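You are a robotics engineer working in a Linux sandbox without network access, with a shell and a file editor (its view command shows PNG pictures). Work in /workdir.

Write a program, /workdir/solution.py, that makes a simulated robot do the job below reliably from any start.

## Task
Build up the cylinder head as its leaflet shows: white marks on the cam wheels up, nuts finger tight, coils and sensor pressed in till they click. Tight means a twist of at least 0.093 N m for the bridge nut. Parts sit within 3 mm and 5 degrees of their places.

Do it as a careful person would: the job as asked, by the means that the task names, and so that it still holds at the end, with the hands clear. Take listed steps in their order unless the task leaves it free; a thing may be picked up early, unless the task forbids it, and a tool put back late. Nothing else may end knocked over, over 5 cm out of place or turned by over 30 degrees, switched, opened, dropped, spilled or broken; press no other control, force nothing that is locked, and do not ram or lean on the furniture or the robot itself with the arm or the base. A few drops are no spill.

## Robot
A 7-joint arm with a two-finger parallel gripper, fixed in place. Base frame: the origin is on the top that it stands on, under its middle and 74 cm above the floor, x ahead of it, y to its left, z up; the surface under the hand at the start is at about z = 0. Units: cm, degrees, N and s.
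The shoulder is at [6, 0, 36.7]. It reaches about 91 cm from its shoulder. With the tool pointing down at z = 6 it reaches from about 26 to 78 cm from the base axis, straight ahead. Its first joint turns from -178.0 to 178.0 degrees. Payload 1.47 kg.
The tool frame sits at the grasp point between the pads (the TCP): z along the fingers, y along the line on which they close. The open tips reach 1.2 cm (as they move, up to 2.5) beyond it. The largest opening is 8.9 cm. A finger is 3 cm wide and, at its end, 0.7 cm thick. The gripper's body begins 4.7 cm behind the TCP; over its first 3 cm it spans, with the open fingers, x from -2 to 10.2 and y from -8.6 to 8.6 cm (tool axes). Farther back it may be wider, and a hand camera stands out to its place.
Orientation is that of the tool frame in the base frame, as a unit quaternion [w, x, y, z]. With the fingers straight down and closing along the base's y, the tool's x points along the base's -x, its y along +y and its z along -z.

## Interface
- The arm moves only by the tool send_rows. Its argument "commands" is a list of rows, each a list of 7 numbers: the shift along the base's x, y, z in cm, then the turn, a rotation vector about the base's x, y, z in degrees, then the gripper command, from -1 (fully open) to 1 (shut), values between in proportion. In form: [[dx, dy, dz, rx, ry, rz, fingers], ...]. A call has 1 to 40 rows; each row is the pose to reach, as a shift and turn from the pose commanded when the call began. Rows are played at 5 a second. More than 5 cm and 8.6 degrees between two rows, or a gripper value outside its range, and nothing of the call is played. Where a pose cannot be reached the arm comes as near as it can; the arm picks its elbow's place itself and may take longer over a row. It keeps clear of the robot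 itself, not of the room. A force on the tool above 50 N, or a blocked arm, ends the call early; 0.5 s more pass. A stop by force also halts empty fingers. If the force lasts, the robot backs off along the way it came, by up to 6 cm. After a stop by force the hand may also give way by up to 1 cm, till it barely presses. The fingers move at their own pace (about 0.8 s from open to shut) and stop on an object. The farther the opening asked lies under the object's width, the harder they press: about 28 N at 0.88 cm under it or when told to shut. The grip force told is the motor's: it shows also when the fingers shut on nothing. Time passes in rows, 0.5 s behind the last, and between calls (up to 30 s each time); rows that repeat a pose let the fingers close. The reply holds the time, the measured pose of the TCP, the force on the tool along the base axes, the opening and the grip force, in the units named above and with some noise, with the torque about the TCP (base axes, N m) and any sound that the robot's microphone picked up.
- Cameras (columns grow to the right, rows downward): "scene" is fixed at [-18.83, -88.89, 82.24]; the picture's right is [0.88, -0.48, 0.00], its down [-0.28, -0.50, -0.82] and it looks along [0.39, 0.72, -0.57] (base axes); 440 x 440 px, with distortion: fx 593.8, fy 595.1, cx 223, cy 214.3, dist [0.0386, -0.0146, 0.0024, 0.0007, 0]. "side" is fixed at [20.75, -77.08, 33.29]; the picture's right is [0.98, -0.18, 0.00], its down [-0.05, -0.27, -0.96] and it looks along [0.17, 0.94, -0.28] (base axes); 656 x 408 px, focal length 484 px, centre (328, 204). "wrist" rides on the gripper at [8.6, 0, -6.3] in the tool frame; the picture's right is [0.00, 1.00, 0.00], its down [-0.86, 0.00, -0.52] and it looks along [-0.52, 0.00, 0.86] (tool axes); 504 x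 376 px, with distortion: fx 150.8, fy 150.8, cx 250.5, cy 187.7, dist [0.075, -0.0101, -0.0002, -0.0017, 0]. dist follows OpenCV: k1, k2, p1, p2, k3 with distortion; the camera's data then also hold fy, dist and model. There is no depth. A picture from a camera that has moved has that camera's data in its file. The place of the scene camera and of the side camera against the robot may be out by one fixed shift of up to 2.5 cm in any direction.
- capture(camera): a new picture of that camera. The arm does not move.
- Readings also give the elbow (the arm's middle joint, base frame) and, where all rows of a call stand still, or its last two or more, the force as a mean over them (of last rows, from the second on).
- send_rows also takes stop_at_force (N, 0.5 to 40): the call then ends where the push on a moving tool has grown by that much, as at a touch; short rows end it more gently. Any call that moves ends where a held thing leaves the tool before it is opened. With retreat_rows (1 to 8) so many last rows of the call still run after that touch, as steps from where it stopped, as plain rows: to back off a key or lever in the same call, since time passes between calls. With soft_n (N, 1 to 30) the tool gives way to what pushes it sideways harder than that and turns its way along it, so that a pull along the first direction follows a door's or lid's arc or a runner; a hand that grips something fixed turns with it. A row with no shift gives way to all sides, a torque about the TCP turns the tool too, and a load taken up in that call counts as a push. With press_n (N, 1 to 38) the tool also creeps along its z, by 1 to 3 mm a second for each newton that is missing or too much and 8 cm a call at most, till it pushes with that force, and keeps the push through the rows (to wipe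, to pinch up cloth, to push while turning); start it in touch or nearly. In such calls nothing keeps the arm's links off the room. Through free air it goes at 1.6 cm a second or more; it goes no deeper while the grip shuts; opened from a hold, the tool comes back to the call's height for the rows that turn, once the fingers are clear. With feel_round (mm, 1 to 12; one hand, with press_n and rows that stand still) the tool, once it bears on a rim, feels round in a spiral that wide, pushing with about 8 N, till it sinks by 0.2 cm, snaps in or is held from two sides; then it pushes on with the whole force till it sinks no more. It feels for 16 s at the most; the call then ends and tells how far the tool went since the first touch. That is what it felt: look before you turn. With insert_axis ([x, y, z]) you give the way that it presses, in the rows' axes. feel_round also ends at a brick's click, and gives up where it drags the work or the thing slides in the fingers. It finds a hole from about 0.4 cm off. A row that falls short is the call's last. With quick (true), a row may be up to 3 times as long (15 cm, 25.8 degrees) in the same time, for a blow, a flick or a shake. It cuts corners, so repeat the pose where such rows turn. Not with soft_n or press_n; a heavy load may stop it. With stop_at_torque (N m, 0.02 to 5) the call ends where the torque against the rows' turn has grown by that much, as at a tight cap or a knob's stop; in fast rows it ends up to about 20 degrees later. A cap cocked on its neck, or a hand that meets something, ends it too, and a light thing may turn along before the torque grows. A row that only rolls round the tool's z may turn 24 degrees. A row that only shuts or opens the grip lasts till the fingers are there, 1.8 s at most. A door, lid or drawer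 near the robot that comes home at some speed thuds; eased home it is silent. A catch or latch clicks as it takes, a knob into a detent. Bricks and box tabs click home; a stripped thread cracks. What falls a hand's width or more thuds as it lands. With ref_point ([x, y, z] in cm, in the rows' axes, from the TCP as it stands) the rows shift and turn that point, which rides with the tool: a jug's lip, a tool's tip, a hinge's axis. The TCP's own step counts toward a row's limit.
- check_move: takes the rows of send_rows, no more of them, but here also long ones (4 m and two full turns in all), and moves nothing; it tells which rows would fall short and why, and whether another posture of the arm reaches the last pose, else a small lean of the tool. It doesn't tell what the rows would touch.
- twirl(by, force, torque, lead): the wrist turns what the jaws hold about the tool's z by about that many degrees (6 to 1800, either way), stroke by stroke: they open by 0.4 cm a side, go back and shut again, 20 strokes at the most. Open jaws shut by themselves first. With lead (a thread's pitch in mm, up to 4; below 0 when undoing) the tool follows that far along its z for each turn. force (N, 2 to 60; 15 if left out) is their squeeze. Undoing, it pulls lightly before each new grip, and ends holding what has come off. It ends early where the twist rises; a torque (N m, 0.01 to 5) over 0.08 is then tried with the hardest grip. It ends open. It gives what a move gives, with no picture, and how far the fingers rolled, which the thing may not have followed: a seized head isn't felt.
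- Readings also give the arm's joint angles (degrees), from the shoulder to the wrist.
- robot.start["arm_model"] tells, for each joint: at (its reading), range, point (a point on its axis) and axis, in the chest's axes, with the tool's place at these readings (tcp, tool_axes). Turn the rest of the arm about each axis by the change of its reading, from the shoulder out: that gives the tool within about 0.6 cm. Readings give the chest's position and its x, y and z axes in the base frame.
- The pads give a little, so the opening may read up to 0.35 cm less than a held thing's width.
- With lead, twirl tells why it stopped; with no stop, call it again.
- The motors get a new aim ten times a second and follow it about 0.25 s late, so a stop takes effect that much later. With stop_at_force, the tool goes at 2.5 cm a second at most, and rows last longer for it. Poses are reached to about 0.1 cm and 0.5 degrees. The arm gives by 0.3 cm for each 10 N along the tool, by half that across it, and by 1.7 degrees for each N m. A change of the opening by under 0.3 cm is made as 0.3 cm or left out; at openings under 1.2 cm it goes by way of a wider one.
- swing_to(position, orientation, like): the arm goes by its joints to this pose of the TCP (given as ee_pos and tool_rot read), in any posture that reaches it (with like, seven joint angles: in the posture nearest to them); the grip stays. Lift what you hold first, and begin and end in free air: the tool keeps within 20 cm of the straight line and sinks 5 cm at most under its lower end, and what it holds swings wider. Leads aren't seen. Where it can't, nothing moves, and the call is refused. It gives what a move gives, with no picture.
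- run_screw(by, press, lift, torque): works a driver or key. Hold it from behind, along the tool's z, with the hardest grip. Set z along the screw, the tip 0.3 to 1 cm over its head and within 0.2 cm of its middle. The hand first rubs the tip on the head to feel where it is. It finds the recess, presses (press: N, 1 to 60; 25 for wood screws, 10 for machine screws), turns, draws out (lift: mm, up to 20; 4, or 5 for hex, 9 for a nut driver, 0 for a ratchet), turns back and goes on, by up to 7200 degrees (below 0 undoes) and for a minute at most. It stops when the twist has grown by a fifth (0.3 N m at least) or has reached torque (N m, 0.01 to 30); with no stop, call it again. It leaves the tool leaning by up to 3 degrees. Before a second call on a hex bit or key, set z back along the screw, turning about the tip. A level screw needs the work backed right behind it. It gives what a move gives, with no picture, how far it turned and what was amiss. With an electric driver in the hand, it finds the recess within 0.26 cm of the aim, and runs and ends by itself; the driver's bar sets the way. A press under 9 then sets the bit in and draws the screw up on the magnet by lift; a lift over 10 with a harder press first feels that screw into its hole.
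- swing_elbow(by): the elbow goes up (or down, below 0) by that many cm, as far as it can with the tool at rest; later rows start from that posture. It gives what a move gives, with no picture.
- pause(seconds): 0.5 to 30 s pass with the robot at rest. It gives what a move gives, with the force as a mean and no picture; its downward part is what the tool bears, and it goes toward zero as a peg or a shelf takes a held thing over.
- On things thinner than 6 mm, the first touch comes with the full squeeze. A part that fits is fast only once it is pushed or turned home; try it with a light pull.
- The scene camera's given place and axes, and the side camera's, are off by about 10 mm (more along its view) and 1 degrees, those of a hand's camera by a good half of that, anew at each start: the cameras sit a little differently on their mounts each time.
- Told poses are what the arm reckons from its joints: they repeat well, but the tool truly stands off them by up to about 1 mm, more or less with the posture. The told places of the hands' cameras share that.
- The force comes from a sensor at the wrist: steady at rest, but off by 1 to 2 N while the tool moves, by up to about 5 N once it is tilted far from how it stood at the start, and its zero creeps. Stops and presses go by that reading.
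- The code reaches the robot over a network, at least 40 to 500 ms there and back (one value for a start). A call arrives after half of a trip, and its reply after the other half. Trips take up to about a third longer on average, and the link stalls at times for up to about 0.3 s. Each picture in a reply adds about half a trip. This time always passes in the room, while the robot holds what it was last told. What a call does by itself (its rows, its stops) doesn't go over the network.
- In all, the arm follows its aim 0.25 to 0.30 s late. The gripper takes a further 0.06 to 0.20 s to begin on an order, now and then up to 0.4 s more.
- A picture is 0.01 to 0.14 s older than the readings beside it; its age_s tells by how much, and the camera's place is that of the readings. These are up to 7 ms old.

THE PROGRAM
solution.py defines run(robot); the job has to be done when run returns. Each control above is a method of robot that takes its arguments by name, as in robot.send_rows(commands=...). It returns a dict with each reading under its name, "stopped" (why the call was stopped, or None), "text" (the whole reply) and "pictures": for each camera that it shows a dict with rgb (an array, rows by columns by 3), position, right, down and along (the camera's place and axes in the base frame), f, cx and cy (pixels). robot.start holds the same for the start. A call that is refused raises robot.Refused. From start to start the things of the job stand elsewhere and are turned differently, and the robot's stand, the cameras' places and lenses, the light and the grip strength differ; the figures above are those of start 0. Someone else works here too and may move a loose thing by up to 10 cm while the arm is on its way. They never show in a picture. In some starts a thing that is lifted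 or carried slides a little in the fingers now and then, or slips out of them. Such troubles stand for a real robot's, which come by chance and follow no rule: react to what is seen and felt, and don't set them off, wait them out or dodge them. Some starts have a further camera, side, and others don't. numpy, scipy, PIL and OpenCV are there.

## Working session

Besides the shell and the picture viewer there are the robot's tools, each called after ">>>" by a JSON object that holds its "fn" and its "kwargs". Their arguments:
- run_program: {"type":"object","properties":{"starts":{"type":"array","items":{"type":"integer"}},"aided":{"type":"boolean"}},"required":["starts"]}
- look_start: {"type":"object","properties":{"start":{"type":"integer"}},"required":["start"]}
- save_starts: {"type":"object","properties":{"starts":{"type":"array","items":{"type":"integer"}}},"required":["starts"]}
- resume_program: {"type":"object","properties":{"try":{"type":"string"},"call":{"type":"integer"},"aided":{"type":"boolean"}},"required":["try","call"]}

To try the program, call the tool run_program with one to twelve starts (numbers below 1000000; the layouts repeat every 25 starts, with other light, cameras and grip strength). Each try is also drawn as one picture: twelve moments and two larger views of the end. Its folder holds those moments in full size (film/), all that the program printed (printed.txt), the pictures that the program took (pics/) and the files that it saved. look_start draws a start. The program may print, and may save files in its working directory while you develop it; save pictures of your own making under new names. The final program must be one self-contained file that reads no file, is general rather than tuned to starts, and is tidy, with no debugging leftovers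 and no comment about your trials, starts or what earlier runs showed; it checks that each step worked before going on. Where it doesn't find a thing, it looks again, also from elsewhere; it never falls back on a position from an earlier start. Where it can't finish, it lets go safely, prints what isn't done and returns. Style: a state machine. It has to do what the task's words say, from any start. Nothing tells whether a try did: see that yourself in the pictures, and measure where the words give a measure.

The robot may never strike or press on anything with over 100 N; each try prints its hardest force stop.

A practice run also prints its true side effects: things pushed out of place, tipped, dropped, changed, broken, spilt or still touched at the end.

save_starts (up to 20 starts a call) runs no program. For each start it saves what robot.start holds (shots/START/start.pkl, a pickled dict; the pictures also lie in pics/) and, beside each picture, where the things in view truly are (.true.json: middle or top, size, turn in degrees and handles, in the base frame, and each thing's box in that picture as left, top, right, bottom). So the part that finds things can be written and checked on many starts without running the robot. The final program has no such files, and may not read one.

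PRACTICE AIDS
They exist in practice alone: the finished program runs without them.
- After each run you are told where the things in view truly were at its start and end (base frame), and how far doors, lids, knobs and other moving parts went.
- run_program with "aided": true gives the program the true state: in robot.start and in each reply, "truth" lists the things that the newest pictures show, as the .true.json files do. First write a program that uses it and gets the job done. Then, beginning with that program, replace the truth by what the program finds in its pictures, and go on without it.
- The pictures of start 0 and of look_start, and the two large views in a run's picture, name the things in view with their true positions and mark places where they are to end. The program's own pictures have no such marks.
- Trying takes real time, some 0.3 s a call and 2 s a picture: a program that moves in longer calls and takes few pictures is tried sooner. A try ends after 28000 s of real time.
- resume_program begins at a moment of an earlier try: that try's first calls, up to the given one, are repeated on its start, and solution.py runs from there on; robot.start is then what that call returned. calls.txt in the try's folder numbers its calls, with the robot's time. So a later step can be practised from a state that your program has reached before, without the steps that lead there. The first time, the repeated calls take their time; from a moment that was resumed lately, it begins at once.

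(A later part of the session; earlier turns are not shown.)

```bash
cd /workdir && cat src/30_things.py src/40_view.py
```

```text
# ---------------------------------------------------------------------------------------------------------
# The things on the bench
# ---------------------------------------------------------------------------------------------------------

Colour = Enum("Colour", "BENCH PINE GREY DULL DARK WHITE RED BLUE GREEN ORANGE")


@dataclass
class Mark:
    """Points, in a thing's frame, that show a colour in every picture or, if not `present`, never do.

    `share` is the part of them that can be seen at a time.
    """
    colour: Colour
    points: np.ndarray
    present: bool = True
    share: float = 1.0


@dataclass(eq=False)
class Rest:
    """A way to stand or lie on the bench, and how far height, roll and pitch may differ from it."""
    pose: np.ndarray
    slack: tuple = (0.0, 0.0, 0.0)


@dataclass(eq=False)
class Kind:
    """What a thing is like. `outlines` are the edges that show in pictures, `grain` the size of its marks."""
    name: str
    solids: list
    outlines: list
    marks: list
    grain: float
    rests: tuple = (Rest(np.eye(4)),)

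    @cached_property
    def balls(self):
        return balls_of(self.solids)

    @cached_property
    def middle(self):
        return (self.balls[:, :3].min(0) + self.balls[:, :3].max(0)) / 2

    @cached_property
    def size(self):
        """How far it reaches from its middle."""
        return np.max(length(self.balls[:, :3] - self.middle) + self.balls[:, 3])

    @cached_property
    def is_round(self):
        return all(solid.round and length(solid.pose[:2, 3]) < 1e-6 for solid in self.solids)


@dataclass(eq=False)
class Thing:
    kind: Kind
    pose: np.ndarray
    rest: Rest = None
    score: float = 0.0

    @property
    def solids(self):
        return placed(self.kind.solids, self.pose)

    @property
    def middle(self):
        return apply(self.pose, self.kind.middle)


BOTH = np.array([-1.0, 1.0])


def frame_points(x, y, z, step):
    """Points on a level rectangle round the z axis."""
    return np.r_[lattice(spread(-x, x, step), BOTH * y, z), lattice(BOTH * x, spread(-y, y, step)[1:-1], z)]


def lying(height, pitch=0.0):
    """The pose of a round part whose z axis lies along the bench, its origin at that height."""
    return shift(0, 0, height) @ turn(Y, 90.0 - pitch)


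# The head's frame: origin on the bench under the deck's middle, x toward the sensor's boss, y toward "EX".
BORES = lattice([-6.1, -2.3, 2.3, 6.1], BOTH * 4.2, 7.0)
WELLS = lattice(BOTH * 4.2, 0, 7.0)
STUDS = lattice(BOTH * 9.6, BOTH * 6.63, 12.5)
BOSS = np.array([12.9, 0.0, 8.2])


def head_kind():
    deck = box((-10.55, 10.55), (-7.85, 7.85), (0, 7))
    walls = [box(BOTH + end * 9.57, ys, (7, 9.6)) for end in BOTH for ys in ((-7.75, -5.43), (-3, 3), (5.43, 7.75))]
    saddles = [box(BOTH + end * 9.57, (-7, 7), (7, 8.4)) for end in BOTH]
    studs = [cylinder(0.37, (9.6, z), x, y) for x, y, z in STUDS]
    boss = cylinder(1.6, (4.5, BOSS[2]), BOSS[0])
    flanks = [box((-11, 11), (-7.85, 7.85), (0, 6.6)), box((-7.5, 7.5), (-9.6, 9.6), (1.5, 5.5))]
    holes = ([circle(1.43, z, x, y) for x, y, z in BORES] + [circle(1.05, z, x, y) for x, y, z in WELLS]
             + [circle(radius, 7, 0, y) for y in BOTH * 6.45 for radius in (1.07, 0.6)]
             + [circle(radius, BOSS[2], BOSS[0]) for radius in (1.6, 0.93)])
    marks = [Mark(Colour.GREY, np.r_[lattice(0, 0, 4), frame_points(9.3, 6.5, 4, 5)]),
             Mark(Colour.GREY, np.r_[frame_points(12.5, 10.5, 7, 6), frame_points(6, 4, 12, 6)], False),
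             Mark(Colour.GREY, np.r_[frame_points(9.6, 7, 6.5, 4), lattice(BOTH * 9.6, [-6.6, 0, 6.6], 9)]),
             Mark(Colour.GREY, lattice([12.3, 13.5], BOTH * 0.6, 7.5))]
    return Kind("cylinder head", [deck, *walls, *saddles, *studs, boss, *flanks], walls + studs + holes, marks, 1.5)


def leaflet_kind():
    """Its frame: origin at the middle of its foot, x toward the reader."""
    lean = turn(Y, -30.0)
    sheet = box((-0.3, 0), (-21, 21), (0, 30.3)).at(lean)
    marks = [Mark(Colour.WHITE, apply(lean, lattice(0, [0, -18, -9, 9, 18], [2, 14, 27]))),
             Mark(Colour.BENCH, np.r_[lattice(2.5, spread(-20, 20, 5)), lattice([-2, -6], BOTH * 24)]),
             Mark(Colour.WHITE, apply(lean, lattice(0, spread(-19.5, 19.5, 5), 1.2)))]
    prop = [box((-20, -6), (-21, 21), (0, 9)), box((-20, -11), (-21, 21), (9, 18))]
    return Kind("leaflet", [sheet, *prop], [sheet], marks, 2.0)


def slab_kind(name, x, y, z):
    slab = box((-x, x), (-y, y), (0, z))
    marks = [Mark(Colour.PINE, np.r_[lattice(0, 0, z / 2), frame_points(x - 0.9, y - 0.9, z - 0.3, 4)]),
             Mark(Colour.PINE, lattice(spread(-x, x, 4), BOTH * (y + 1.5), z), False),
             Mark(Colour.PINE, lattice(BOTH * (x + 1.5), spread(-y, y, 3), z), False)]
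    return Kind(name, [slab], [slab], marks, 1.2)


def rack_kind():
    spine = box((-9.5, 9.5), (-2.05, 2.05), (0, 0.8))
    bars = [box(BOTH * 0.8 + end * 9.57, ys, (0, z)) for end in BOTH
            for ys, z in (((-7, 7), 2.7), ((-7, -5.9), 4), ((-3.3, 3.3), 4), ((5.9, 7), 4))]
    outlines = [spine] + [box(BOTH * 0.8 + end * 9.57, (-7, 7), (0, 4)) for end in BOTH]
    marks = [Mark(Colour.PINE, lattice([0, -6, -3, 3, 6], [0, -1.2, 1.2], 0.6)),
             Mark(Colour.PINE, lattice(BOTH * 9.57, [-6.4, -2.2, 0, 2.2, 6.4], 3.2)),
             Mark(Colour.PINE, np.r_[lattice(spread(-6, 6, 3), BOTH * 3.5, 0.8), frame_points(12, 9, 3, 6)], False)]
    return Kind("camshaft rack", [spine, *bars], outlines, marks, 1.0)


def tappet_kind():
    body = cylinder(1.4, (0, 2.6))
    marks = [Mark(Colour.GREY, np.r_[lattice(0, 0, 2.6), ring(0.95, 2.6, 6)]), Mark(Colour.GREY, ring(2.1, 2.6), False)]
    return Kind("tappet", [body], [circle(1.39, 2.6), circle(1.15, 2.6)], marks, 0.5, (Rest(shift()), Rest(shift(z=1.0))))


def camshaft_kind(name, colour):
    """Its frame: x along the shaft from the wheel to the tail, z toward the white mark."""
    lobes = [-4.0, -0.25, 4.4, 8.25]
    wheel, white_mark = rod(3.1, (-12.05, -11.05)), box((-12.7, -11.0), (-0.3, 0.3), (1.5, 3.15))
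    shaft = ([rod(1.6, BOTH * 0.15 + x) for x in (-8.9, -6.1)] + [rod(1.5, BOTH * 0.65 + x) for x in lobes]
             + [rod(1.18, (-8.9, -6.1)), rod(1.18, (10.55, 12.7)), rod(1.02, (-11.1, 10.6))])
    noses = [box(BOTH * 0.65 + x, (-2.1, 2.1), (-0.7, 0.7)) for x in lobes]
    marks = [Mark(colour, apply(shift(-11.55) @ turn(Y, 90.0), np.roll(ring(2.3, 0, 10), -2, 0))),
             Mark(Colour.GREY, lattice(spread(-8, 12, 2))),
             Mark(Colour.GREY, np.r_[lattice([-2.1, 2.1, 6.3, 11], BOTH * 2.2), lattice(14.2, [-1, 0, 1])], False)]
    rests = [Rest(shift(z=4.0), (0.3, 10, 2)), Rest(shift(z=2.3) @ turn(Y, 4.5), (0.3, 10, 2)),
             Rest(shift(z=4.2) @ turn(Y, -5.0), (1.5, 10, 7))]
    return Kind(name, [wheel, *shaft, *noses], [wheel, white_mark, *shaft], marks, 0.8, rests)


def bridge_kind():
    parts = [box((-5.9, 5.9), (-0.98, 0.98), (0, 2.1))] + [cylinder(1.0, (0, 2.1), end * 6.63) for end in BOTH]
    holes = [circle(0.42, 2.1, end * 6.63) for end in BOTH]
    marks = [Mark(Colour.GREY, lattice([0, -1.8, 1.8, -3.6, 3.6, -5.4, 5.4], 0, 1.8)),
             Mark(Colour.GREY, lattice(spread(-6, 6, 3), BOTH * 2.2, 2.1), False),
             Mark(Colour.GREY, lattice(BOTH * 7.1, BOTH * 0.4, 1.9)),
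             Mark(Colour.GREY, lattice(BOTH * 8.8, [-1, 0, 1], 2.1), False)]
    return Kind("bridge", parts, parts + holes, marks, 0.8)


def nut_kind():
    parts = [cylinder(0.8, (0, 0.25)), cylinder(0.7, (0.25, 1.3))]
    marks = [Mark(Colour.DARK, np.r_[lattice(0, 0, 0.65), ring(0.35, 0.65, 4)]), Mark(Colour.DARK, ring(1.6, 0.9), False),
             Mark(Colour.GREY, ring(1.8, 0.9), False)]
    return Kind("nut", parts, parts, marks, 0.4)


def coil_kind():
    """Its frame, like the sensor's: origin at the tip, z along the body."""
    parts = [cylinder(1.0, (0, 2.6)), cylinder(1.0, (2.6, 9.75)), cylinder(1.43, (9.75, 12.45)), cylinder(0.8, (12.45, 13.6)),
             cylinder(1.5, (10.1, 10.78))]
    marks = [Mark(Colour.DULL, lattice(0, 0, [11.7, 0.7, 1.3, 1.9]), share=0.8),
             Mark(Colour.ORANGE, ring(1.45, 10.45, 12), share=0.25),
             Mark(Colour.GREY, lattice(0, 0, [*spread(3.5, 9, 1.2), 11.7, 12.9]), share=0.55),
             Mark(Colour.GREY, lattice(0, BOTH * 2.1, [1, 4, 7]), False)]
    rests = [Rest(lying(0.95, 3.3), (0.5, 0, 6)), Rest(shift()), Rest(shift(z=1.0), (0.6, 1, 1))]
    return Kind("coil", parts, parts, marks, 0.7, rests)


def sensor_kind():
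    parts = [cylinder(0.8, (0, 2.4)), cylinder(1.3, (2.4, 4.3)), cylinder(0.8, (4.3, 5.5)), cylinder(0.85, (1.53, 1.88))]
    marks = [Mark(Colour.GREEN, np.r_[lattice(0, 0, [3.4, 4.8]), ring(0.7, 3.4, 4)]), Mark(Colour.GREY, lattice(0, 0, [0.4, 0.8])),
             Mark(Colour.GREEN, np.r_[lattice(0, 0, [0.3, 6.6]), lattice(0, BOTH * 2.1, 3.4)], False)]
    rests = [Rest(lying(1.3), (0.2, 0, 8)), Rest(lying(2.6), (0.5, 0, 12)), Rest(shift()), Rest(shift(z=1.2))]
    return Kind("sensor", parts, parts, marks, 0.5, rests)


HEAD, LEAFLET, RACK = head_kind(), leaflet_kind(), rack_kind()
TRAY, BOARD = slab_kind("tappet tray", 12.0, 5.8, 1.5), slab_kind("coil board", 10.5, 3.4, 3.6)
INLET_CAM, EXHAUST_CAM = camshaft_kind("inlet camshaft", Colour.BLUE), camshaft_kind("exhaust camshaft", Colour.RED)
TAPPET, BRIDGE, NUT, COIL, SENSOR = tappet_kind(), bridge_kind(), nut_kind(), coil_kind(), sensor_kind()


# ---------------------------------------------------------------------------------------------------------
# Pictures of the wrist camera
# ---------------------------------------------------------------------------------------------------------

BENCH_COLOUR = np.array([1.27, 1.0, 0.79])


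@dataclass
class Camera:
    """The wrist camera's told place on the tool, what that is off by, and the gains that take out its colour cast."""
    mount: np.ndarray
    correction: np.ndarray = field(default_factory=shift)
    gains: np.ndarray = field(default_factory=lambda: np.ones(3))

    def balance(self, views):
        colours = np.concatenate([view.rgb[:210:2, 100:400:2].reshape(-1, 3) for view in views]).astype(float)
        self.gains = np.ones(3)
        for _ in range(2):
            red, _, blue = (colours * self.gains).T
            bench = np.median(colours[(red - blue) / (red + blue + 10) > 0.15], 0)
            self.gains = BENCH_COLOUR * bench[1] / bench


def camera_pose(picture):
    pose = shift(*picture["position"])
    pose[:3, :3] = Rotation.from_matrix(np.array([picture[axis] for axis in ("right", "down", "along")]).T).as_matrix()
    return pose


def sample(image, pixels):
    flat = pixels.reshape(-1, 2).astype(np.float32)
    rows = np.resize(flat, (len(flat) // 1024 + 1, 1024, 2))
    values = cv2.remap(image, rows, None, cv2.INTER_LINEAR, borderMode=cv2.BORDER_REPLICATE)
    return values.reshape(-1, *image.shape[2:])[:len(flat)].reshape(pixels.shape[:-1] + image.shape[2:])


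def ramp(values, low, high):
    return np.clip((values - low) / (high - low), 0, 1)


def colour_maps(rgb, gains):
    """For each Colour, how surely each pixel shows it (0 to 255)."""
    red, green, blue = np.moveaxis(np.minimum(rgb * gains, 255 * gains.min()).astype(np.float32), -1, 0)
    red = np.where(rgb[..., 0] > 248, np.maximum(red, 1.75 * green - 0.75 * blue), red)
    warmth, redness = (red - blue) / (red + blue + 16), (red - green) / (red + green + 16)
    greenness, yellowness = (green - np.maximum(red, blue)) / (green + 16), (green - blue) / (red + 16)
    wooden = ramp(warmth, 0.07, 0.13) * ramp(warmth, 0.5, 0.4)
    pine_hue = ramp(cv2.blur(red - green, (3, 3)) / cv2.blur(red - blue, (3, 3)).clip(1), 0.52, 0.47)
    bare = wooden * (1 - pine_hue)
    level = np.median(green[bare > 0.7]) if (bare > 0.7).sum() > 2000 else 100.0
    nearby = (cv2.blur(bare * green, (31, 31)) + 0.03 * level) / (cv2.blur(bare, (31, 31)) + 0.03)
    pine = wooden * pine_hue * ramp(green / level, 0.6, 0.9)
    grey = ramp(warmth, 0.12, 0.06) * ramp(warmth, -0.3, -0.2) * ramp(greenness, 0.2, 0.1)
    maps = {Colour.BENCH: wooden - pine, Colour.PINE: pine, Colour.GREY: grey,
            Colour.DARK: ramp(red / nearby, 0.85, 0.55),
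            Colour.DULL: grey * ramp(green / nearby, 1.15, 0.8),
            Colour.WHITE: grey * ramp(green / level, 1.1, 1.45),
            Colour.RED: ramp(redness, 0.25, 0.38) * ramp(yellowness, 0.2, 0.12),
            Colour.BLUE: ramp(warmth, -0.15, -0.28), Colour.GREEN: ramp(greenness, 0.08, 0.18),
            Colour.ORANGE: ramp(warmth, 0.26, 0.36) * ramp(redness, 0.13, 0.18) * ramp(red / nearby, 0.6, 0.9)}
    return {colour: (255 * shown).astype(np.uint8) for colour, shown in maps.items()}


@lru_cache(maxsize=None)
def pixel_rays(size, focal, centre, lens):
    """Unit rays, in the camera's frame, through every second pixel."""
    rows, columns = product(np.arange(0.5, size[0], 2), np.arange(0.5, size[1], 2))
    matrix = np.array([[focal[0], 0, centre[0]], [0, focal[1], centre[1]], [0, 0, 1]])
    flat = cv2.undistortPoints(np.stack([columns, rows], -1)[:, None], matrix, np.array(lens))[:, 0]
    return unit(np.c_[flat, np.ones(len(flat))])


class View:
    """One picture, with the place that it was taken from and the hand that shows in it."""

    def __init__(self, picture, camera, gap):
        self.camera, self.rgb, self.told = camera, np.asarray(picture["rgb"]), camera_pose(picture)
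        self.focal = np.array([picture["f"], picture.get("fy", picture["f"])])
        self.centre = np.array([picture["cx"], picture["cy"]])
        self.lens = np.array(picture.get("dist", np.zeros(5)), float)
        self.tool = self.told @ inverse(camera.mount)
        self.hand = placed(finger_solids(round(gap, 1)) + PALM[:1], self.tool)

    @property
    def pose(self):
        return self.told @ self.camera.correction

    @property
    def eye(self):
        return self.pose[:3, 3]

    def local(self, points):
        return (points - self.eye) @ self.pose[:3, :3]

    def pixels(self, local):
        """Where points of the camera's frame show; those out of its sight land far outside the picture."""
        x, y = np.moveaxis(local[..., :2] / np.maximum(local[..., 2:], 1e-3), -1, 0)
        k1, k2, p1, p2, k3 = self.lens
        square = np.minimum(x * x + y * y, 4.5)
        radial = 1 + square * (k1 + square * (k2 + square * k3))
        bent = [x * radial + 2 * p1 * x * y + p2 * (square + 2 * x * x), y * radial + 2 * p2 * x * y + p1 * (square + 2 * y * y)]
        return np.where(square[..., None] < 4.5, np.stack(bent, -1) * self.focal + self.centre, -99.0)

    def inside(self, pixels, border=2):
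        return ((pixels >= border) & (pixels < np.array(self.rgb.shape[1::-1]) - 1 - border)).all(-1)

    def sees(self, points, solids=()):
        return self.inside(self.pixels(self.local(points))) & ~hidden(self.eye, points, [*self.hand, *solids])

    @cached_property
    def colours(self):
        return colour_maps(self.rgb, self.camera.gains)

    def depths(self, solids):
        """For every second pixel, how far away the nearest of the solids is."""
        rays = pixel_rays(*(tuple(v) for v in (self.rgb.shape[:2], self.focal, self.centre, self.lens))) @ self.pose[:3, :3].T
        depths = np.full(len(rays), np.inf)
        for solid in solids:
            way = solid.pose[:3, 3] - self.eye
            beside = way @ way - solid.half @ solid.half
            near = np.flatnonzero(rays @ way > np.sqrt(beside)) if beside > 0 else slice(None)
            depths[near] = np.minimum(depths[near], solid.entry(self.eye, rays[near]))
        return depths.reshape((self.rgb.shape[0] + 1) // 2, -1).astype(np.float32)
```

```bash
cd /workdir && cat src/50_fit.py src/55_search.py
```

```text
# ---------------------------------------------------------------------------------------------------------
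# Measuring a thing's pose by its edges
# ---------------------------------------------------------------------------------------------------------

EDGE_STEP = 0.5
CLEAR_EDGE = 0.07


def nudge(values):
    """The pose that shifts by the first three values and turns by the last three."""
    return moved(turn(values[..., 3:]), values[..., :3])


def edges_in_sight(view, thing, blockers):
    """Points on those of the thing's edges that the view shows, and the edges' directions, in the thing's frame."""
    kind, eye = thing.kind, apply(inverse(thing.pose), view.eye)
    points, ways = (np.concatenate(both) for both in zip(*[solid.edges(eye, 0.55 * kind.grain) for solid in kind.outlines]))
    shown = np.flatnonzero(view.sees(apply(thing.pose, points), blockers))
    shown = shown[~hidden(eye, points[shown], [solid.grown(-0.02) for solid in kind.solids])]
    return points[shown], ways[shown]


def edge_profiles(view, pose, points, ways, frame, span):
    """For each edge point: the picture's contrast across that edge, to `span` pixels either way, and the
    pixels by which the point moves across it for nudges of the thing (in `frame`) and of the camera."""
    points, ways, axes = apply(pose, points), ways @ pose[:3, :3].T, view.pose[:3, :3]
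    local = view.local(points)
    pixels = view.pixels(local)
    slope = np.stack([(view.pixels(local + 0.01 * axis) - pixels) / 0.01 for axis in np.eye(3)], -1)
    along = unit(np.einsum("nij,nj->ni", slope, ways @ axes))
    across = along[:, ::-1] * [1, -1]
    offsets = np.arange(-span - EDGE_STEP, span + 1.5 * EDGE_STEP, EDGE_STEP)
    spots = (pixels[:, None, None] + offsets[:, None, None] * across[:, None, None]
             + np.array([-1.0, 0, 1])[:, None] * along[:, None, None])
    colours = sample(view.rgb, spots).mean(2)
    contrast = length(colours[:, 2:] - colours[:, :-2]) / (colours[:, 1:-1].mean((1, 2))[:, None] + 40) / np.sqrt(3)
    pull = np.einsum("ni,nij->nj", across, slope)
    push = pull @ axes.T @ frame[:3, :3]
    levers = apply(inverse(frame), points)
    return contrast, np.c_[push, np.radians(np.cross(levers, push)), -pull, -np.radians(np.cross(local, pull))]


def best_nudge(contrast, motion, span):
    """The nudge, in units of its reach, that lays most edge points on contrast: a search that narrows down."""
    strength = contrast ** 2 / (contrast ** 2 + CLEAR_EDGE ** 2)
    strength = (strength - strength.mean(1, keepdims=True)).astype(np.float32)
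    random = np.random.default_rng(0)
    best = np.zeros((1, motion.shape[1]))
    for width, blur in ((0.55, 2.0), (0.25, 1.5), (0.12, 1.0), (0.05, 0.7), (0.02, 0.7)):
        tries = np.r_[best, np.clip(best[random.integers(len(best), size=400)]
                                    + width * random.normal(size=(400, motion.shape[1])), -1.2, 1.2)]
        columns = np.clip(np.rint((tries @ motion.T + span) / EDGE_STEP), 0, strength.shape[1] - 1).astype(int)
        scores = cv2.GaussianBlur(strength, (9, 1), blur)[np.arange(len(strength)), columns].mean(1)
        best = tries[np.argsort(0.01 * np.sum(tries ** 2, 1) - scores)[:8]]
    return best[0]


def nearest_edges(contrast, span):
    """For each profile, the offset in pixels of the clear edge nearest its middle, and how clear that is (0 to 1)."""
    before, middle, after = contrast[:, :-2], contrast[:, 1:-1], contrast[:, 2:]
    offsets = np.arange(1, contrast.shape[1] - 1) * EDGE_STEP - span
    offsets = offsets + EDGE_STEP * 0.5 * (after - before) / np.maximum(2 * middle - before - after, 1e-6)
    strength = np.where((middle >= before) & (middle > after), middle ** 2 / (middle ** 2 + CLEAR_EDGE ** 2), 0)
    chosen = np.arange(len(contrast)), np.argmax(strength / (1 + (offsets / 1.2) ** 2), 1)
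    return np.clip(offsets[chosen], -span, span), strength[chosen]


def fit_edges(thing, views, reach, frame=None, blockers=(), camera_reach=np.zeros(6)):
    """Moves the thing, and the camera's correction, until the thing's edges lie on those in the views.

    `reach` tells how far the thing may be off along and about the axes of `frame` (by default the base axes at
    its middle). Returns the share of its edges that are then found, or None if too little of it is in sight.
    """
    frame = shift(*thing.middle) if frame is None else frame
    reach, camera = np.r_[reach, camera_reach].astype(float), views[0].camera
    free, done = reach > 0, np.zeros(12)
    for turn_number, span in enumerate((10, 2.5, 2.5, 2.5, 2.5)):
        if turn_number < 2:
            seen = [(view, edges_in_sight(view, thing, blockers)) for view in views]
            if sum(len(points) for _, (points, _) in seen) < 12:
                return None
        profiles = [edge_profiles(view, thing.pose, *edges, frame, span) for view, edges in seen if len(edges[0])]
        contrast, motion = (np.concatenate(both) for both in zip(*profiles))
        motion, step = (motion * reach)[:, free], np.zeros(12)
        offsets, strength = nearest_edges(contrast, span)
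        if span == 10 and free.any():
            thinned = slice(None, None, len(contrast) // 600 + 1)
            step[free] = best_nudge(contrast[thinned], motion[thinned], span)
        elif free.any():
            for _ in range(4):
                weights = strength / (1 + ((offsets - motion @ step[free]) / 0.5) ** 2) / 0.6 ** 2
                step[free] = np.linalg.solve(motion.T * weights @ motion + np.eye(free.sum()),
                                             motion.T * weights @ offsets - done[free])
        done += step
        thing.pose = frame @ nudge((step * reach)[:6]) @ inverse(frame) @ thing.pose
        camera.correction = camera.correction @ nudge((step * reach)[6:])
    return float(np.mean(strength * (np.abs(offsets - motion @ step[free]) < 0.9)))


# ---------------------------------------------------------------------------------------------------------
# Finding things by their colours
# ---------------------------------------------------------------------------------------------------------

class Evidence:
    """What several views together show at points in space, leaving out what known solids hide."""

    def __init__(self, views, solids):
        self.views, self.solids = views, []
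        self.depths = [view.depths([solid.grown(0.25) for solid in view.hand]) for view in views]
        self.cover(solids)

    def cover(self, solids):
        self.solids += solids
        grown = [solid.grown(0.25) for solid in solids]
        self.depths = [np.minimum(depths, view.depths(grown)) for view, depths in zip(self.views, self.depths)]

    def shows(self, colour, points, unseen=0.5):
        """How surely the points show the colour, from 0 to 1."""
        weights = np.full(points.shape[:-1], 6e-5)
        total = unseen * weights
        for view, depths in zip(self.views, self.depths):
            local = view.local(points).astype(np.float32)
            pixels, distance = view.pixels(local), np.sqrt(np.einsum("...i,...i", local, local))
            inside = view.inside(pixels)
            column, row = np.moveaxis((pixels * inside[..., None] + 0.5).astype(np.int32), -1, 0)
            weight = (inside & (distance < depths[row // 2, column // 2])) / distance ** 2
            total, weights = total + weight * view.colours[colour][row, column] / 255, weights + weight
        return total / weights

    def agreement(self, marks, poses):
        """How well the views bear out the marks at each pose, from 0 to 1."""
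        scores = np.ones(len(poses))
        for mark in marks:
            shown = self.shows(mark.colour, apply(poses, mark.points), 0.25 * mark.share).mean(-1)
            scores *= np.minimum(shown / mark.share, 1) if mark.present else 1 - shown
        return scores ** (1 / len(marks))


def apart(points, scores, distance, count):
    """Indices of the best points, no two of them nearer than the distance."""
    left, chosen = np.argsort(-scores), []
    while len(left) and len(chosen) < count:
        chosen.append(left[0])
        left = left[length(points[left] - points[left[0]]) > distance]
    return np.array(chosen, int)


def rough_poses(kind, rest, evidence, area, count):
    """The poses, in one way of resting, that agree best with the views on a coarse grid over the area."""
    anchor = apply(rest.pose, kind.marks[0].points[0])
    spots = area.spots(kind.grain) + anchor[2] * Z
    shown = evidence.shows(kind.marks[0].colour, spots, 0.0)
    spots = spots[np.argsort(-shown)[:min(np.sum(shown > 0.35), 1500)]]
    radius = max(length(apply(rest.pose, mark.points)[:, :2] - anchor[:2]).max() for mark in kind.marks)
    yaws = spread(0, 360, np.degrees(1.6 * kind.grain / radius))[:-1] if radius > 3 else [0.0]
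    poses = moved(turn(Z, yaws) @ moved(rest.pose, -anchor), spots[:, None]).reshape(-1, 4, 4)
    scores = np.ones(len(poses))
    for mark in kind.marks:
        thinned = Mark(mark.colour, mark.points[::len(poses) * len(mark.points) // 200000 + 1], mark.present, mark.share)
        scores *= evidence.agreement([thinned], poses) + 0.02
        kept = np.argsort(-scores)[:max(len(poses) // 4, 3000)]
        poses, scores = poses[kept], scores[kept]
    ends = apply(poses, np.array([mark.points[-1] for mark in kind.marks])).reshape(len(poses), 3 * len(kind.marks))
    return poses[apart(ends, scores, 4 * kind.grain, count)], radius


def level_frame(thing):
    """A frame at the thing's middle: z up, x along the way that the thing lies."""
    axis = thing.pose[:3, 0] if abs(thing.pose[2, 0]) < 0.7 else thing.pose[:3, 2]
    return shift(*thing.middle) @ turn(Z, heading(axis))


def polish(thing, evidence, radius):
    """Moves the thing to where its marks agree best with the views, and tells how well they do."""
    kind, random, frame = thing.kind, np.random.default_rng(0), level_frame(thing)
    reach = np.r_[2 * kind.grain, 2 * kind.grain, thing.rest.slack, np.degrees(3 * kind.grain / radius)]
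    best = np.zeros((1, 6))
    for width in (0.45, 0.25, 0.12):
        tries = np.r_[best, np.clip(best[random.integers(len(best), size=120)] + width * random.normal(size=(120, 6)), -1, 1)]
        poses = frame @ nudge(tries * reach) @ inverse(frame) @ thing.pose
        scores = evidence.agreement(kind.marks, poses) - 0.02 * np.mean(tries[:, 2:5] ** 2, 1)
        best = tries[np.argsort(-scores)[:10]]
    thing.pose = frame @ nudge(best.mean(0) * reach) @ inverse(frame) @ thing.pose
    return scores.max()


def candidates(kind, evidence, area, count):
    """Things of the kind that the views suggest in the area, with their scores, the likeliest first."""
    found = []
    for rest in kind.rests:
        poses, radius = rough_poses(kind, rest, evidence, area, count)
        for thing in [Thing(kind, pose, rest) for pose in poses[evidence.agreement(kind.marks, poses) > 0.35]]:
            found.append((polish(thing, evidence, radius), thing))
    return sorted(found, key=lambda pair: -pair[0])


class Area:
    """A convex part of the bench, given by points that it holds."""

    def __init__(self, points, margin=0.0):
        around = (np.asarray(points)[:, None, :2] + ring(max(margin, 0.01), 0, 16)[:, :2]).reshape(-1, 2)
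        self.hull, self.inset = ConvexHull(around), max(-margin, 0.0)

    def depth(self, points):
        """How far inside its border the points lie."""
        return -(points[..., :2] @ self.hull.equations[:, :2].T + self.hull.equations[:, 2]).max(-1) - self.inset

    def spots(self, step):
        low, high = self.hull.min_bound, self.hull.max_bound
        spots = lattice(spread(low[0], high[0], step), spread(low[1], high[1], step))
        return spots[self.depth(spots) > 0]


def bench_area(evidence):
    """The part of the bench that the views show within the arm's reach."""
    axis = spread(-100, 100, 1.5)
    spots = lattice(axis + SHOULDER[0], axis)
    wooden = (evidence.shows(Colour.BENCH, spots, 0.0) > 0.6) & (length(spots - SHOULDER * X) < 100)
    wooden = cv2.morphologyEx(wooden.reshape(len(axis), -1).astype(np.uint8), cv2.MORPH_OPEN, np.ones((3, 3), np.uint8))
    return Area(spots[wooden.ravel() > 0], -1.0)


def fit_resting(thing, views, blockers, scale=1.0):
    """Fits the edges of a thing that rests on the bench; see fit_edges."""
    grain = scale * thing.kind.grain
    yaw = 0.0 if thing.kind.is_round and thing.pose[2, 2] > 0.9 else np.degrees(2 * grain / thing.kind.size)
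    return fit_edges(thing, views, np.r_[grain, grain, thing.rest.slack, yaw], level_frame(thing), blockers)


def overlap(thing, solids):
    """How deep the thing reaches into the solids."""
    return -clearance(apply(thing.pose, thing.kind.balls[:, :3]), thing.kind.balls[:, 3], solids, 0.0)


def find(kind, evidence, area, count=1):
    """Up to `count` things of the kind that both colours and edges bear out; each gets its `score`."""
    likely, found = [], []
    for colours, thing in candidates(kind, evidence, area, count + 3):
        if colours > 0.5 and len(likely) < 2 * count + 4 and overlap(thing, evidence.solids) < 0.9:
            edges = fit_resting(thing, evidence.views, evidence.solids) or 0.0
            thing.score = evidence.agreement(kind.marks, thing.pose[None])[0] * (0.5 + 0.5 * edges)
            thing.debug = (colours, edges)
            likely.append(thing)
    for thing in sorted(likely, key=lambda thing: -thing.score):
        if len(found) < count and all(overlap(thing, other.solids) < 0.4 for other in found):
            found.append(thing)
    return found


def calibrate(head, views, blockers):
    """Fits the head and the camera's correction together, and tells what share of the head's edges is found."""
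    camera, rough, results = views[0].camera, head.pose, []
    for depth in (0.0, -1.4, 1.4):
        head.pose, camera.correction = rough, shift(z=depth)
        for scale in (1.0, 0.5):
            edges = fit_edges(head, views, scale * np.array([1.2, 1.2, 0, 0, 0, 3]), None, blockers,
                              scale * np.array([0.8, 0.8, 0.9, 1.4, 1.4, 1.4]))
        results.append((edges or 0.0, head.pose, camera.correction))
    _, head.pose, camera.correction = max(results, key=lambda result: result[0])
    boss = replace(HEAD, outlines=HEAD.outlines[-2:])
    head.pose = max((head.pose, head.pose @ turn(Z, 180.0)),
                    key=lambda pose: fit_edges(Thing(boss, pose), views, np.zeros(6), None, blockers) or 0.0)
    return fit_edges(head, views, [0.3, 0.3, 0, 0, 0, 0.6], None, blockers, [0.2, 0.2, 0.2, 0.4, 0.4, 0.4]) or 0.0
```

```bash
cd /workdir && cat src/60_paths.py src/65_viewpoints.py src/70_arm.py dev/s1.py
```

```text
# ---------------------------------------------------------------------------------------------------------
# Room for the arm, and paths through it
# ---------------------------------------------------------------------------------------------------------

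TIP_MARGIN, HAND_MARGIN, LINK_MARGIN, SWING_MARGIN = 0.12, 0.5, 1.0, 1.5
ROLLS = np.arange(-170.0, 171.0, 4.0)
JOINT_WEIGHTS = np.array([1.0, 1.0, 0.7, 0.8, 0.5, 0.5, 0.25])
STAND_ZONE = [solid.grown(0.5) for solid in STAND]
HAND_BULK = np.array([(0, y, z, 3.6) for y in BOTH * 2.5 for z in (-7, -13)] + [(9.2, 0, -7.4, 2.4), (0, 0, 0, 2.8)])
NO_LOAD = np.zeros((0, 4))


def ball_room(poses, balls, solids):
    return clearance(apply(poses, balls[:, :3]), balls[:, 3], solids) if len(balls) else np.full(poses.shape[:-2], 6.0)


def hand_room(tools, gap, obstacles):
    """The gap that the hand has to spare at each pose."""
    tips, rest = finger_balls(round(gap, 1))
    solids = obstacles + STAND_ZONE
    return np.minimum(ball_room(tools, tips, solids) - TIP_MARGIN, ball_room(tools, rest, solids) - HAND_MARGIN)


def arm_room(joints, obstacles, load=NO_LOAD):
    """The gap that the arm's links have to spare in each posture, from the room and from the robot itself."""
    centres, radii, carriers = arm_balls(joints)
    carried = np.r_[HAND_BULK, load[::6]]
    hand = apply(tool_pose(joints), carried[:, :3])
    upper, outer, inner, wrist = carriers <= 2, carriers >= 4, carriers <= 4, carriers >= 5
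    gaps = [clearance(centres[:, outer], radii[outer], obstacles + STAND), clearance(centres[:, upper], radii[upper], STAND[2:3])]
    for some, some_radii, others in ((hand, carried[:, 3], inner), (centres[:, wrist], radii[wrist], upper)):
        distances = length(some[:, :, None] - centres[:, None, others]) - some_radii[:, None] - radii[others]
        gaps.append(distances.min((1, 2)) - 1.0)
    return np.minimum.reduce(gaps) - LINK_MARGIN


def joint_distance(a, b):
    return length((a - b) * JOINT_WEIGHTS)


def best_postures(tools, obstacles, load=NO_LOAD, tries=6):
    """For each tool pose the best posture that has room, and its cost, which is infinite if there is none."""
    joints = postures(tools, ROLLS)
    costs = posture_cost(joints)
    rows, picks = np.arange(len(tools))[:, None], np.argsort(costs, 1)[:, :2 * tries:2]
    joints, costs = np.nan_to_num(joints[rows, picks]), costs[rows, picks]
    room = arm_room(joints.reshape(-1, 7), obstacles, load).reshape(costs.shape)
    costs = np.where(room > 0, costs + 0.25 * np.maximum(2 - room, 0), np.inf)
    best = rows[:, 0], np.argmin(costs, 1)
    return joints[best], costs[best]


def along(stops, step):
    """Tool poses on the straight lines through the stops."""
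    legs = [blend(a, b, spread(0, 1, step / max(length(b[:3, 3] - a[:3, 3]), step))[1:]) for a, b in zip(stops, stops[1:])]
    return np.concatenate([stops[0][None], *legs])


def follow(joints, tools):
    """The postures in which the arm would follow the tool poses, or None if it cannot."""
    track = []
    for choices in postures(tools, np.clip(joints[6] + np.arange(-60, 61, 2.0), -172, 172)):
        steps = joint_distance(choices, joints)
        costs = np.nan_to_num(posture_cost(choices) + steps / 15, nan=np.inf, posinf=np.inf)
        if np.isinf(costs.min()) or steps[np.argmin(costs)] > 30:
            return None
        joints = choices[np.argmin(costs)]
        track.append(joints)
    return np.array(track)


def swing_room(start, end, gap, load, obstacles):
    """The least gap to spare while the joints go evenly from one posture to the other."""
    joints = start + spread(0, 1, 2.5 / max(joint_distance(start, end), 2.5))[:, None] * (end - start)
    tools = tool_pose(joints)
    room = np.minimum.reduce([hand_room(tools, gap, obstacles), ball_room(tools, load, obstacles + STAND) - HAND_MARGIN,
                              arm_room(joints, obstacles, load) + 1.0])
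    away = np.minimum(joint_distance(joints, start), joint_distance(joints, end))
    return np.min(room - np.minimum(SWING_MARGIN, min(room[0], room[-1]) - 0.3 + away / 6))


@lru_cache(maxsize=None)
def high_postures():
    """Postures high over the bench, which lead from any side of it to any other."""
    azimuth, radius, height = product(np.arange(-135.0, 136, 22.5), [32.0, 45.0], [30.0, 42.0])
    tools = moved(turn(Z, azimuth) @ shift(radius, 0, height) @ POINTING_DOWN, SHOULDER * X)
    joints, costs = best_postures(tools, [])
    return joints[np.isfinite(costs)]


def swing_path(start, goal, gap, load, obstacles, barred=()):
    """The shortest chain of postures with room between each two, or None. `barred` are swings that are ruled out."""
    nodes = high_postures().copy()
    share = joint_distance(nodes, start) / (joint_distance(nodes, start) + joint_distance(nodes, goal))
    nodes[:, 6] = start[6] + share * (goal[6] - start[6])
    nodes = np.r_[[start], nodes, [goal]]
    waiting, reached = [(0.0, 0.0, [0])], set()
    for _ in range(400):
        if not waiting:
            break
        _, spent, chain = heapq.heappop(waiting)
        last = nodes[chain[-2:]]
        if chain[-1] in reached or len(chain) > 1 and (
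                any(joint_distance(last, swing).max() < 3 for swing in barred) or swing_room(*last, gap, load, obstacles) < 0):
            continue
        if chain[-1] == len(nodes) - 1:
            return nodes[chain[1:]]
        reached.add(chain[-1])
        for k in set(range(len(nodes))) - reached:
            cost = spent + joint_distance(nodes[k], last[-1]) + 12
            heapq.heappush(waiting, (cost + 1.3 * joint_distance(nodes[k], goal), cost, chain + [k]))
    return None


# ---------------------------------------------------------------------------------------------------------
# Choosing where to look from
# ---------------------------------------------------------------------------------------------------------

def viewpoints(places, yaws, obstacles):
    """Postures that have room, with the tool pointing down over the places and turned by each of the yaws."""
    tools = moved(turn(Z, np.asarray(yaws, float)) @ POINTING_DOWN, places[:, None]).reshape(-1, 4, 4)
    tools = tools[hand_room(tools, FULL_GAP, obstacles) > SWING_MARGIN]
    if not len(tools):
        return np.zeros((0, 7))
    joints, costs = best_postures(tools, obstacles, tries=2)
    return joints[(costs < 1.5) & (arm_room(joints, obstacles) > 1.0)]


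def sight(camera, points, blockers):
    """How well a camera at that pose would show the points: 1 from 30 cm straight above, 0 if not at all."""
    local, rays = apply(inverse(camera), points), points - camera[:3, 3]
    framed = (np.abs(local[:, 0]) < 1.3 * local[:, 2]) & (local[:, 1] > -local[:, 2]) & (local[:, 1] < 0.2 * local[:, 2])
    quality = framed * np.minimum(30 / length(rays), 1.3) ** 2 * np.sqrt(np.clip(-unit(rays)[:, 2], 0, 1))
    quality[framed] *= ~hidden(camera[:3, 3], points[framed], blockers)
    return quality


def covering_postures(choices, points, blockers, views, most):
    """Picks the postures from which the points show best, as far as the views so far leave something to see."""
    sights = np.array([sight(tool_pose(joints) @ CAMERA_MOUNT, points, blockers) for joints in choices])
    unseen = np.exp(-sum((sight(view.pose, points, blockers) for view in views), np.zeros(len(points))))
    chosen = []
    while len(chosen) < min(most, len(choices)):
        gains = (1 - np.exp(-sights)) @ unseen ** 2
        gains[chosen] = 0
        if gains.max() <= 0:
            break
        chosen.append(int(np.argmax(gains)))
        unseen = unseen * np.exp(-sights[chosen[-1]])
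    return choices[chosen]


def tour(start, stops):
    """The postures in an order that keeps the swings short."""
    left, order = list(stops), [start]
    while left:
        order.append(left.pop(int(np.argmin(joint_distance(np.array(left), order[-1])))))
    return order[1:]


# ---------------------------------------------------------------------------------------------------------
# Driving the arm
# ---------------------------------------------------------------------------------------------------------

class Setback(Exception):
    """A step did not work out; the job goes on from what is seen and felt then."""


class Arm:
    """Moves the tool to poses in the base frame and keeps the newest readings."""

    def __init__(self, robot):
        self.robot = robot
        self.read(robot.start)
        self.opening = FULL_GAP if self.gap > FULL_GAP - 0.3 else self.gap
        self.camera = Camera(inverse(self.pose) @ camera_pose(robot.start["pictures"]["wrist"]))

    def read(self, reply):
        w, x, y, z = reply["tool_rot"]
        self.pose = shift(*reply["ee_pos"])
        self.pose[:3, :3] = Rotation.from_quat([x, y, z, w]).as_matrix()
        self.joints, self.force = np.array(reply["joint angles"], float), np.array(reply["ft_force"], float)
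        self.gap, self.stopped, self.text = reply["finger_gap"], reply.get("stopped"), reply.get("text", "")

    def call(self, control, **arguments):
        """Runs one of the robot's controls; tells whether it ran to its end."""
        try:
            self.read(getattr(self.robot, control)(**arguments))
        except self.robot.Refused as refusal:
            raise Setback(f"{control} was refused: {refusal}") from None
        return not self.stopped

    def rows(self, stops, step, turn_step=8.0):
        poses = []
        for start, end in zip([self.pose, *stops], stops):
            count = max(length(end[:3, 3] - start[:3, 3]) / step, length(turn_between(start, end)) / turn_step, 1)
            poses += list(blend(start, end, spread(0, 1, 1 / count)[1:]))
        fingers = float(np.clip(1 - self.opening / 4.46, -1, 1))
        return [[*map(float, pose[:3, 3] - self.pose[:3, 3]), *map(float, turn_between(self.pose, pose)), fingers]
                for pose in poses]

    def line(self, *stops, step=2.5, **options):
        """Goes straight from stop to stop, by `step` a row; tells whether nothing stopped it."""
        for stop in stops:
            rows = self.rows([stop], step)
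            while len(rows) > 40:
                if not self.call("send_rows", commands=rows[:36], **options):
                    return False
                rows = self.rows([stop], step)
            if not self.call("send_rows", commands=rows, **options):
                return False
        return True

    def go(self, *stops, step=2.5):
        if not self.line(*stops, step=step):
            raise Setback(f"the arm was stopped: {self.stopped}")

    def feel(self, *stops, force=5.0, step=0.2):
        """Goes slowly through the stops till it touches something; tells whether it did."""
        return not self.line(*stops, step=step, stop_at_force=force)

    def reaches(self, stops):
        rows = self.rows(stops, 4.5)
        return not self.robot.check_move(commands=rows[::-1][::len(rows) // 40 + 1][::-1]).get("would fall short")

    def stand(self, rows=1, **options):
        return self.call("send_rows", commands=self.rows([self.pose], 1.0) * rows, **options)

    def set_fingers(self, opening):
        self.opening = opening
        self.stand(2)

    def rest(self, seconds=0.5):
        self.call("pause", seconds=seconds)

    def align(self, target, tolerance=0.03):
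        """Goes to a pose in free air and takes out what the arm is off by."""
        for _ in range(3):
            self.go(target, step=1.5)
            self.rest()
            if length(self.pose[:3, 3] - target[:3, 3]) < tolerance and length(turn_between(self.pose, target)) < 0.2:
                break

    def look(self):
        self.rest()
        return View(self.robot.capture(camera="wrist")["pictures"]["wrist"], self.camera, self.gap)

    def hop(self, joints):
        tool = tool_pose(joints)
        x, y, z, w = map(float, Rotation.from_matrix(tool[:3, :3]).as_quat())
        return self.call("swing_to", position=tool[:3, 3].tolist(), orientation=[w, x, y, z], like=joints.tolist())

    def swing(self, goal, obstacles, load=NO_LOAD):
        """Goes to a posture by hops short enough that the robot keeps to the planned path."""
        barred = []
        for _ in range(16):
            path = swing_path(self.joints, goal, self.gap, load, obstacles, barred)
            if path is None:
                break
            start, hops = self.joints, np.ceil(joint_distance(self.joints, path[0]) / 65 + 1e-6)
            try:
                arrived = self.hop(start + (path[0] - start) / hops)
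            except Setback:
                barred.append(np.array([start, path[0]]))
                continue
            if not arrived:
                raise Setback(f"the arm was stopped: {self.stopped}")
            if len(path) == hops == 1:
                return
        raise Setback("no free path was found for the arm")

import pickle,time
def run(robot):
    arm=Arm(robot); t0=time.process_time(); log=[]
    def visit(stops,obst):
        out=[]
        for q in stops:
            try: arm.swing(q,obst)
            except Setback as e: print('setback',e,q.round()); continue
            out.append(arm.look())
        return out
    if arm.pose[2,3]<35: arm.go(moved(arm.pose,(35-arm.pose[2,3])*Z))
    unknown=[box((-150,150),(-150,150),(-5,28))]
    az=np.arange(-105.,106,30); tools=moved(turn(Z,az)@shift(43,0,34)@turn(Z,-90.)@POINTING_DOWN,SHOULDER*X)
    Q=best_postures(tools,unknown)[0]
    if arm.joints[0]+arm.joints[2]>0: Q=Q[::-1]
    V=visit(Q,unknown); arm.camera.balance(V)
    E=Evidence(V,list(STAND)); area=bench_area(E)
    L=find(LEAFLET,E,area)[0]; E.cover(L.solids); H=find(HEAD,E,area)[0]
    wall=box((-40,-18.5),(-150,150),(0,150)).at(L.pose)
    obst=[box((-150,150),(-150,150),(-5,14.5)),wall]+L.solids
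    Q=[]
    for yaw,z in zip(np.arange(0,360,45.),[18.5,24]*4):
        c=viewpoints(H.pose[:3,3]+lattice([0,-4,4],[0,-4,4],z)-5*apply(turn(Z,yaw),X),[yaw],obst)
        if len(c): Q.append(c[0])
    V2=visit(tour(arm.joints,Q),obst)
    for k in range(2): q=fit_edges(H,V+V2,[.6,.6,0,0,0,1.5] if k==0 else [.2,.2,0,0,0,.5],camera_reach=[.3,.3,.3,.8,.8,.8],blockers=STAND+L.solids)
    bl=STAND+L.solids+H.solids
    area=bench_area(Evidence(V+V2,bl)); P=area.spots(4.)+1.5*Z; P=P[clearance(P[:,None],0,bl)>0]; P=P[length(P-SHOULDER*X)<86]
    a,r=product(np.arange(-135.,136,15),[30.,42,54,64]); places=apply(turn(Z,a)@shift(r,0,24),0*X)+SHOULDER*X
    C=viewpoints(places,np.arange(0,360,60),obst); Q=covering_postures(C,P,bl,V+V2,10)
    V3=visit(tour(arm.joints,Q),obst)
    print('head',H.pose[:2,3].round(2),heading(H.pose[:3,0]).round(2),round(q,2),len(V),len(V2),len(V3),len(C),'cpu',round(time.process_time()-t0,1))
    for v in V+V2+V3: v.__dict__.pop('colours',None)
    pickle.dump(dict(views=[dict(rgb=v.rgb,told=v.told,focal=v.focal,centre=v.centre,lens=v.lens) for v in V+V2+V3],n=(len(V),len(V2),len(V3)),mount=arm.camera.mount),open('survey2.pkl','wb'))
```

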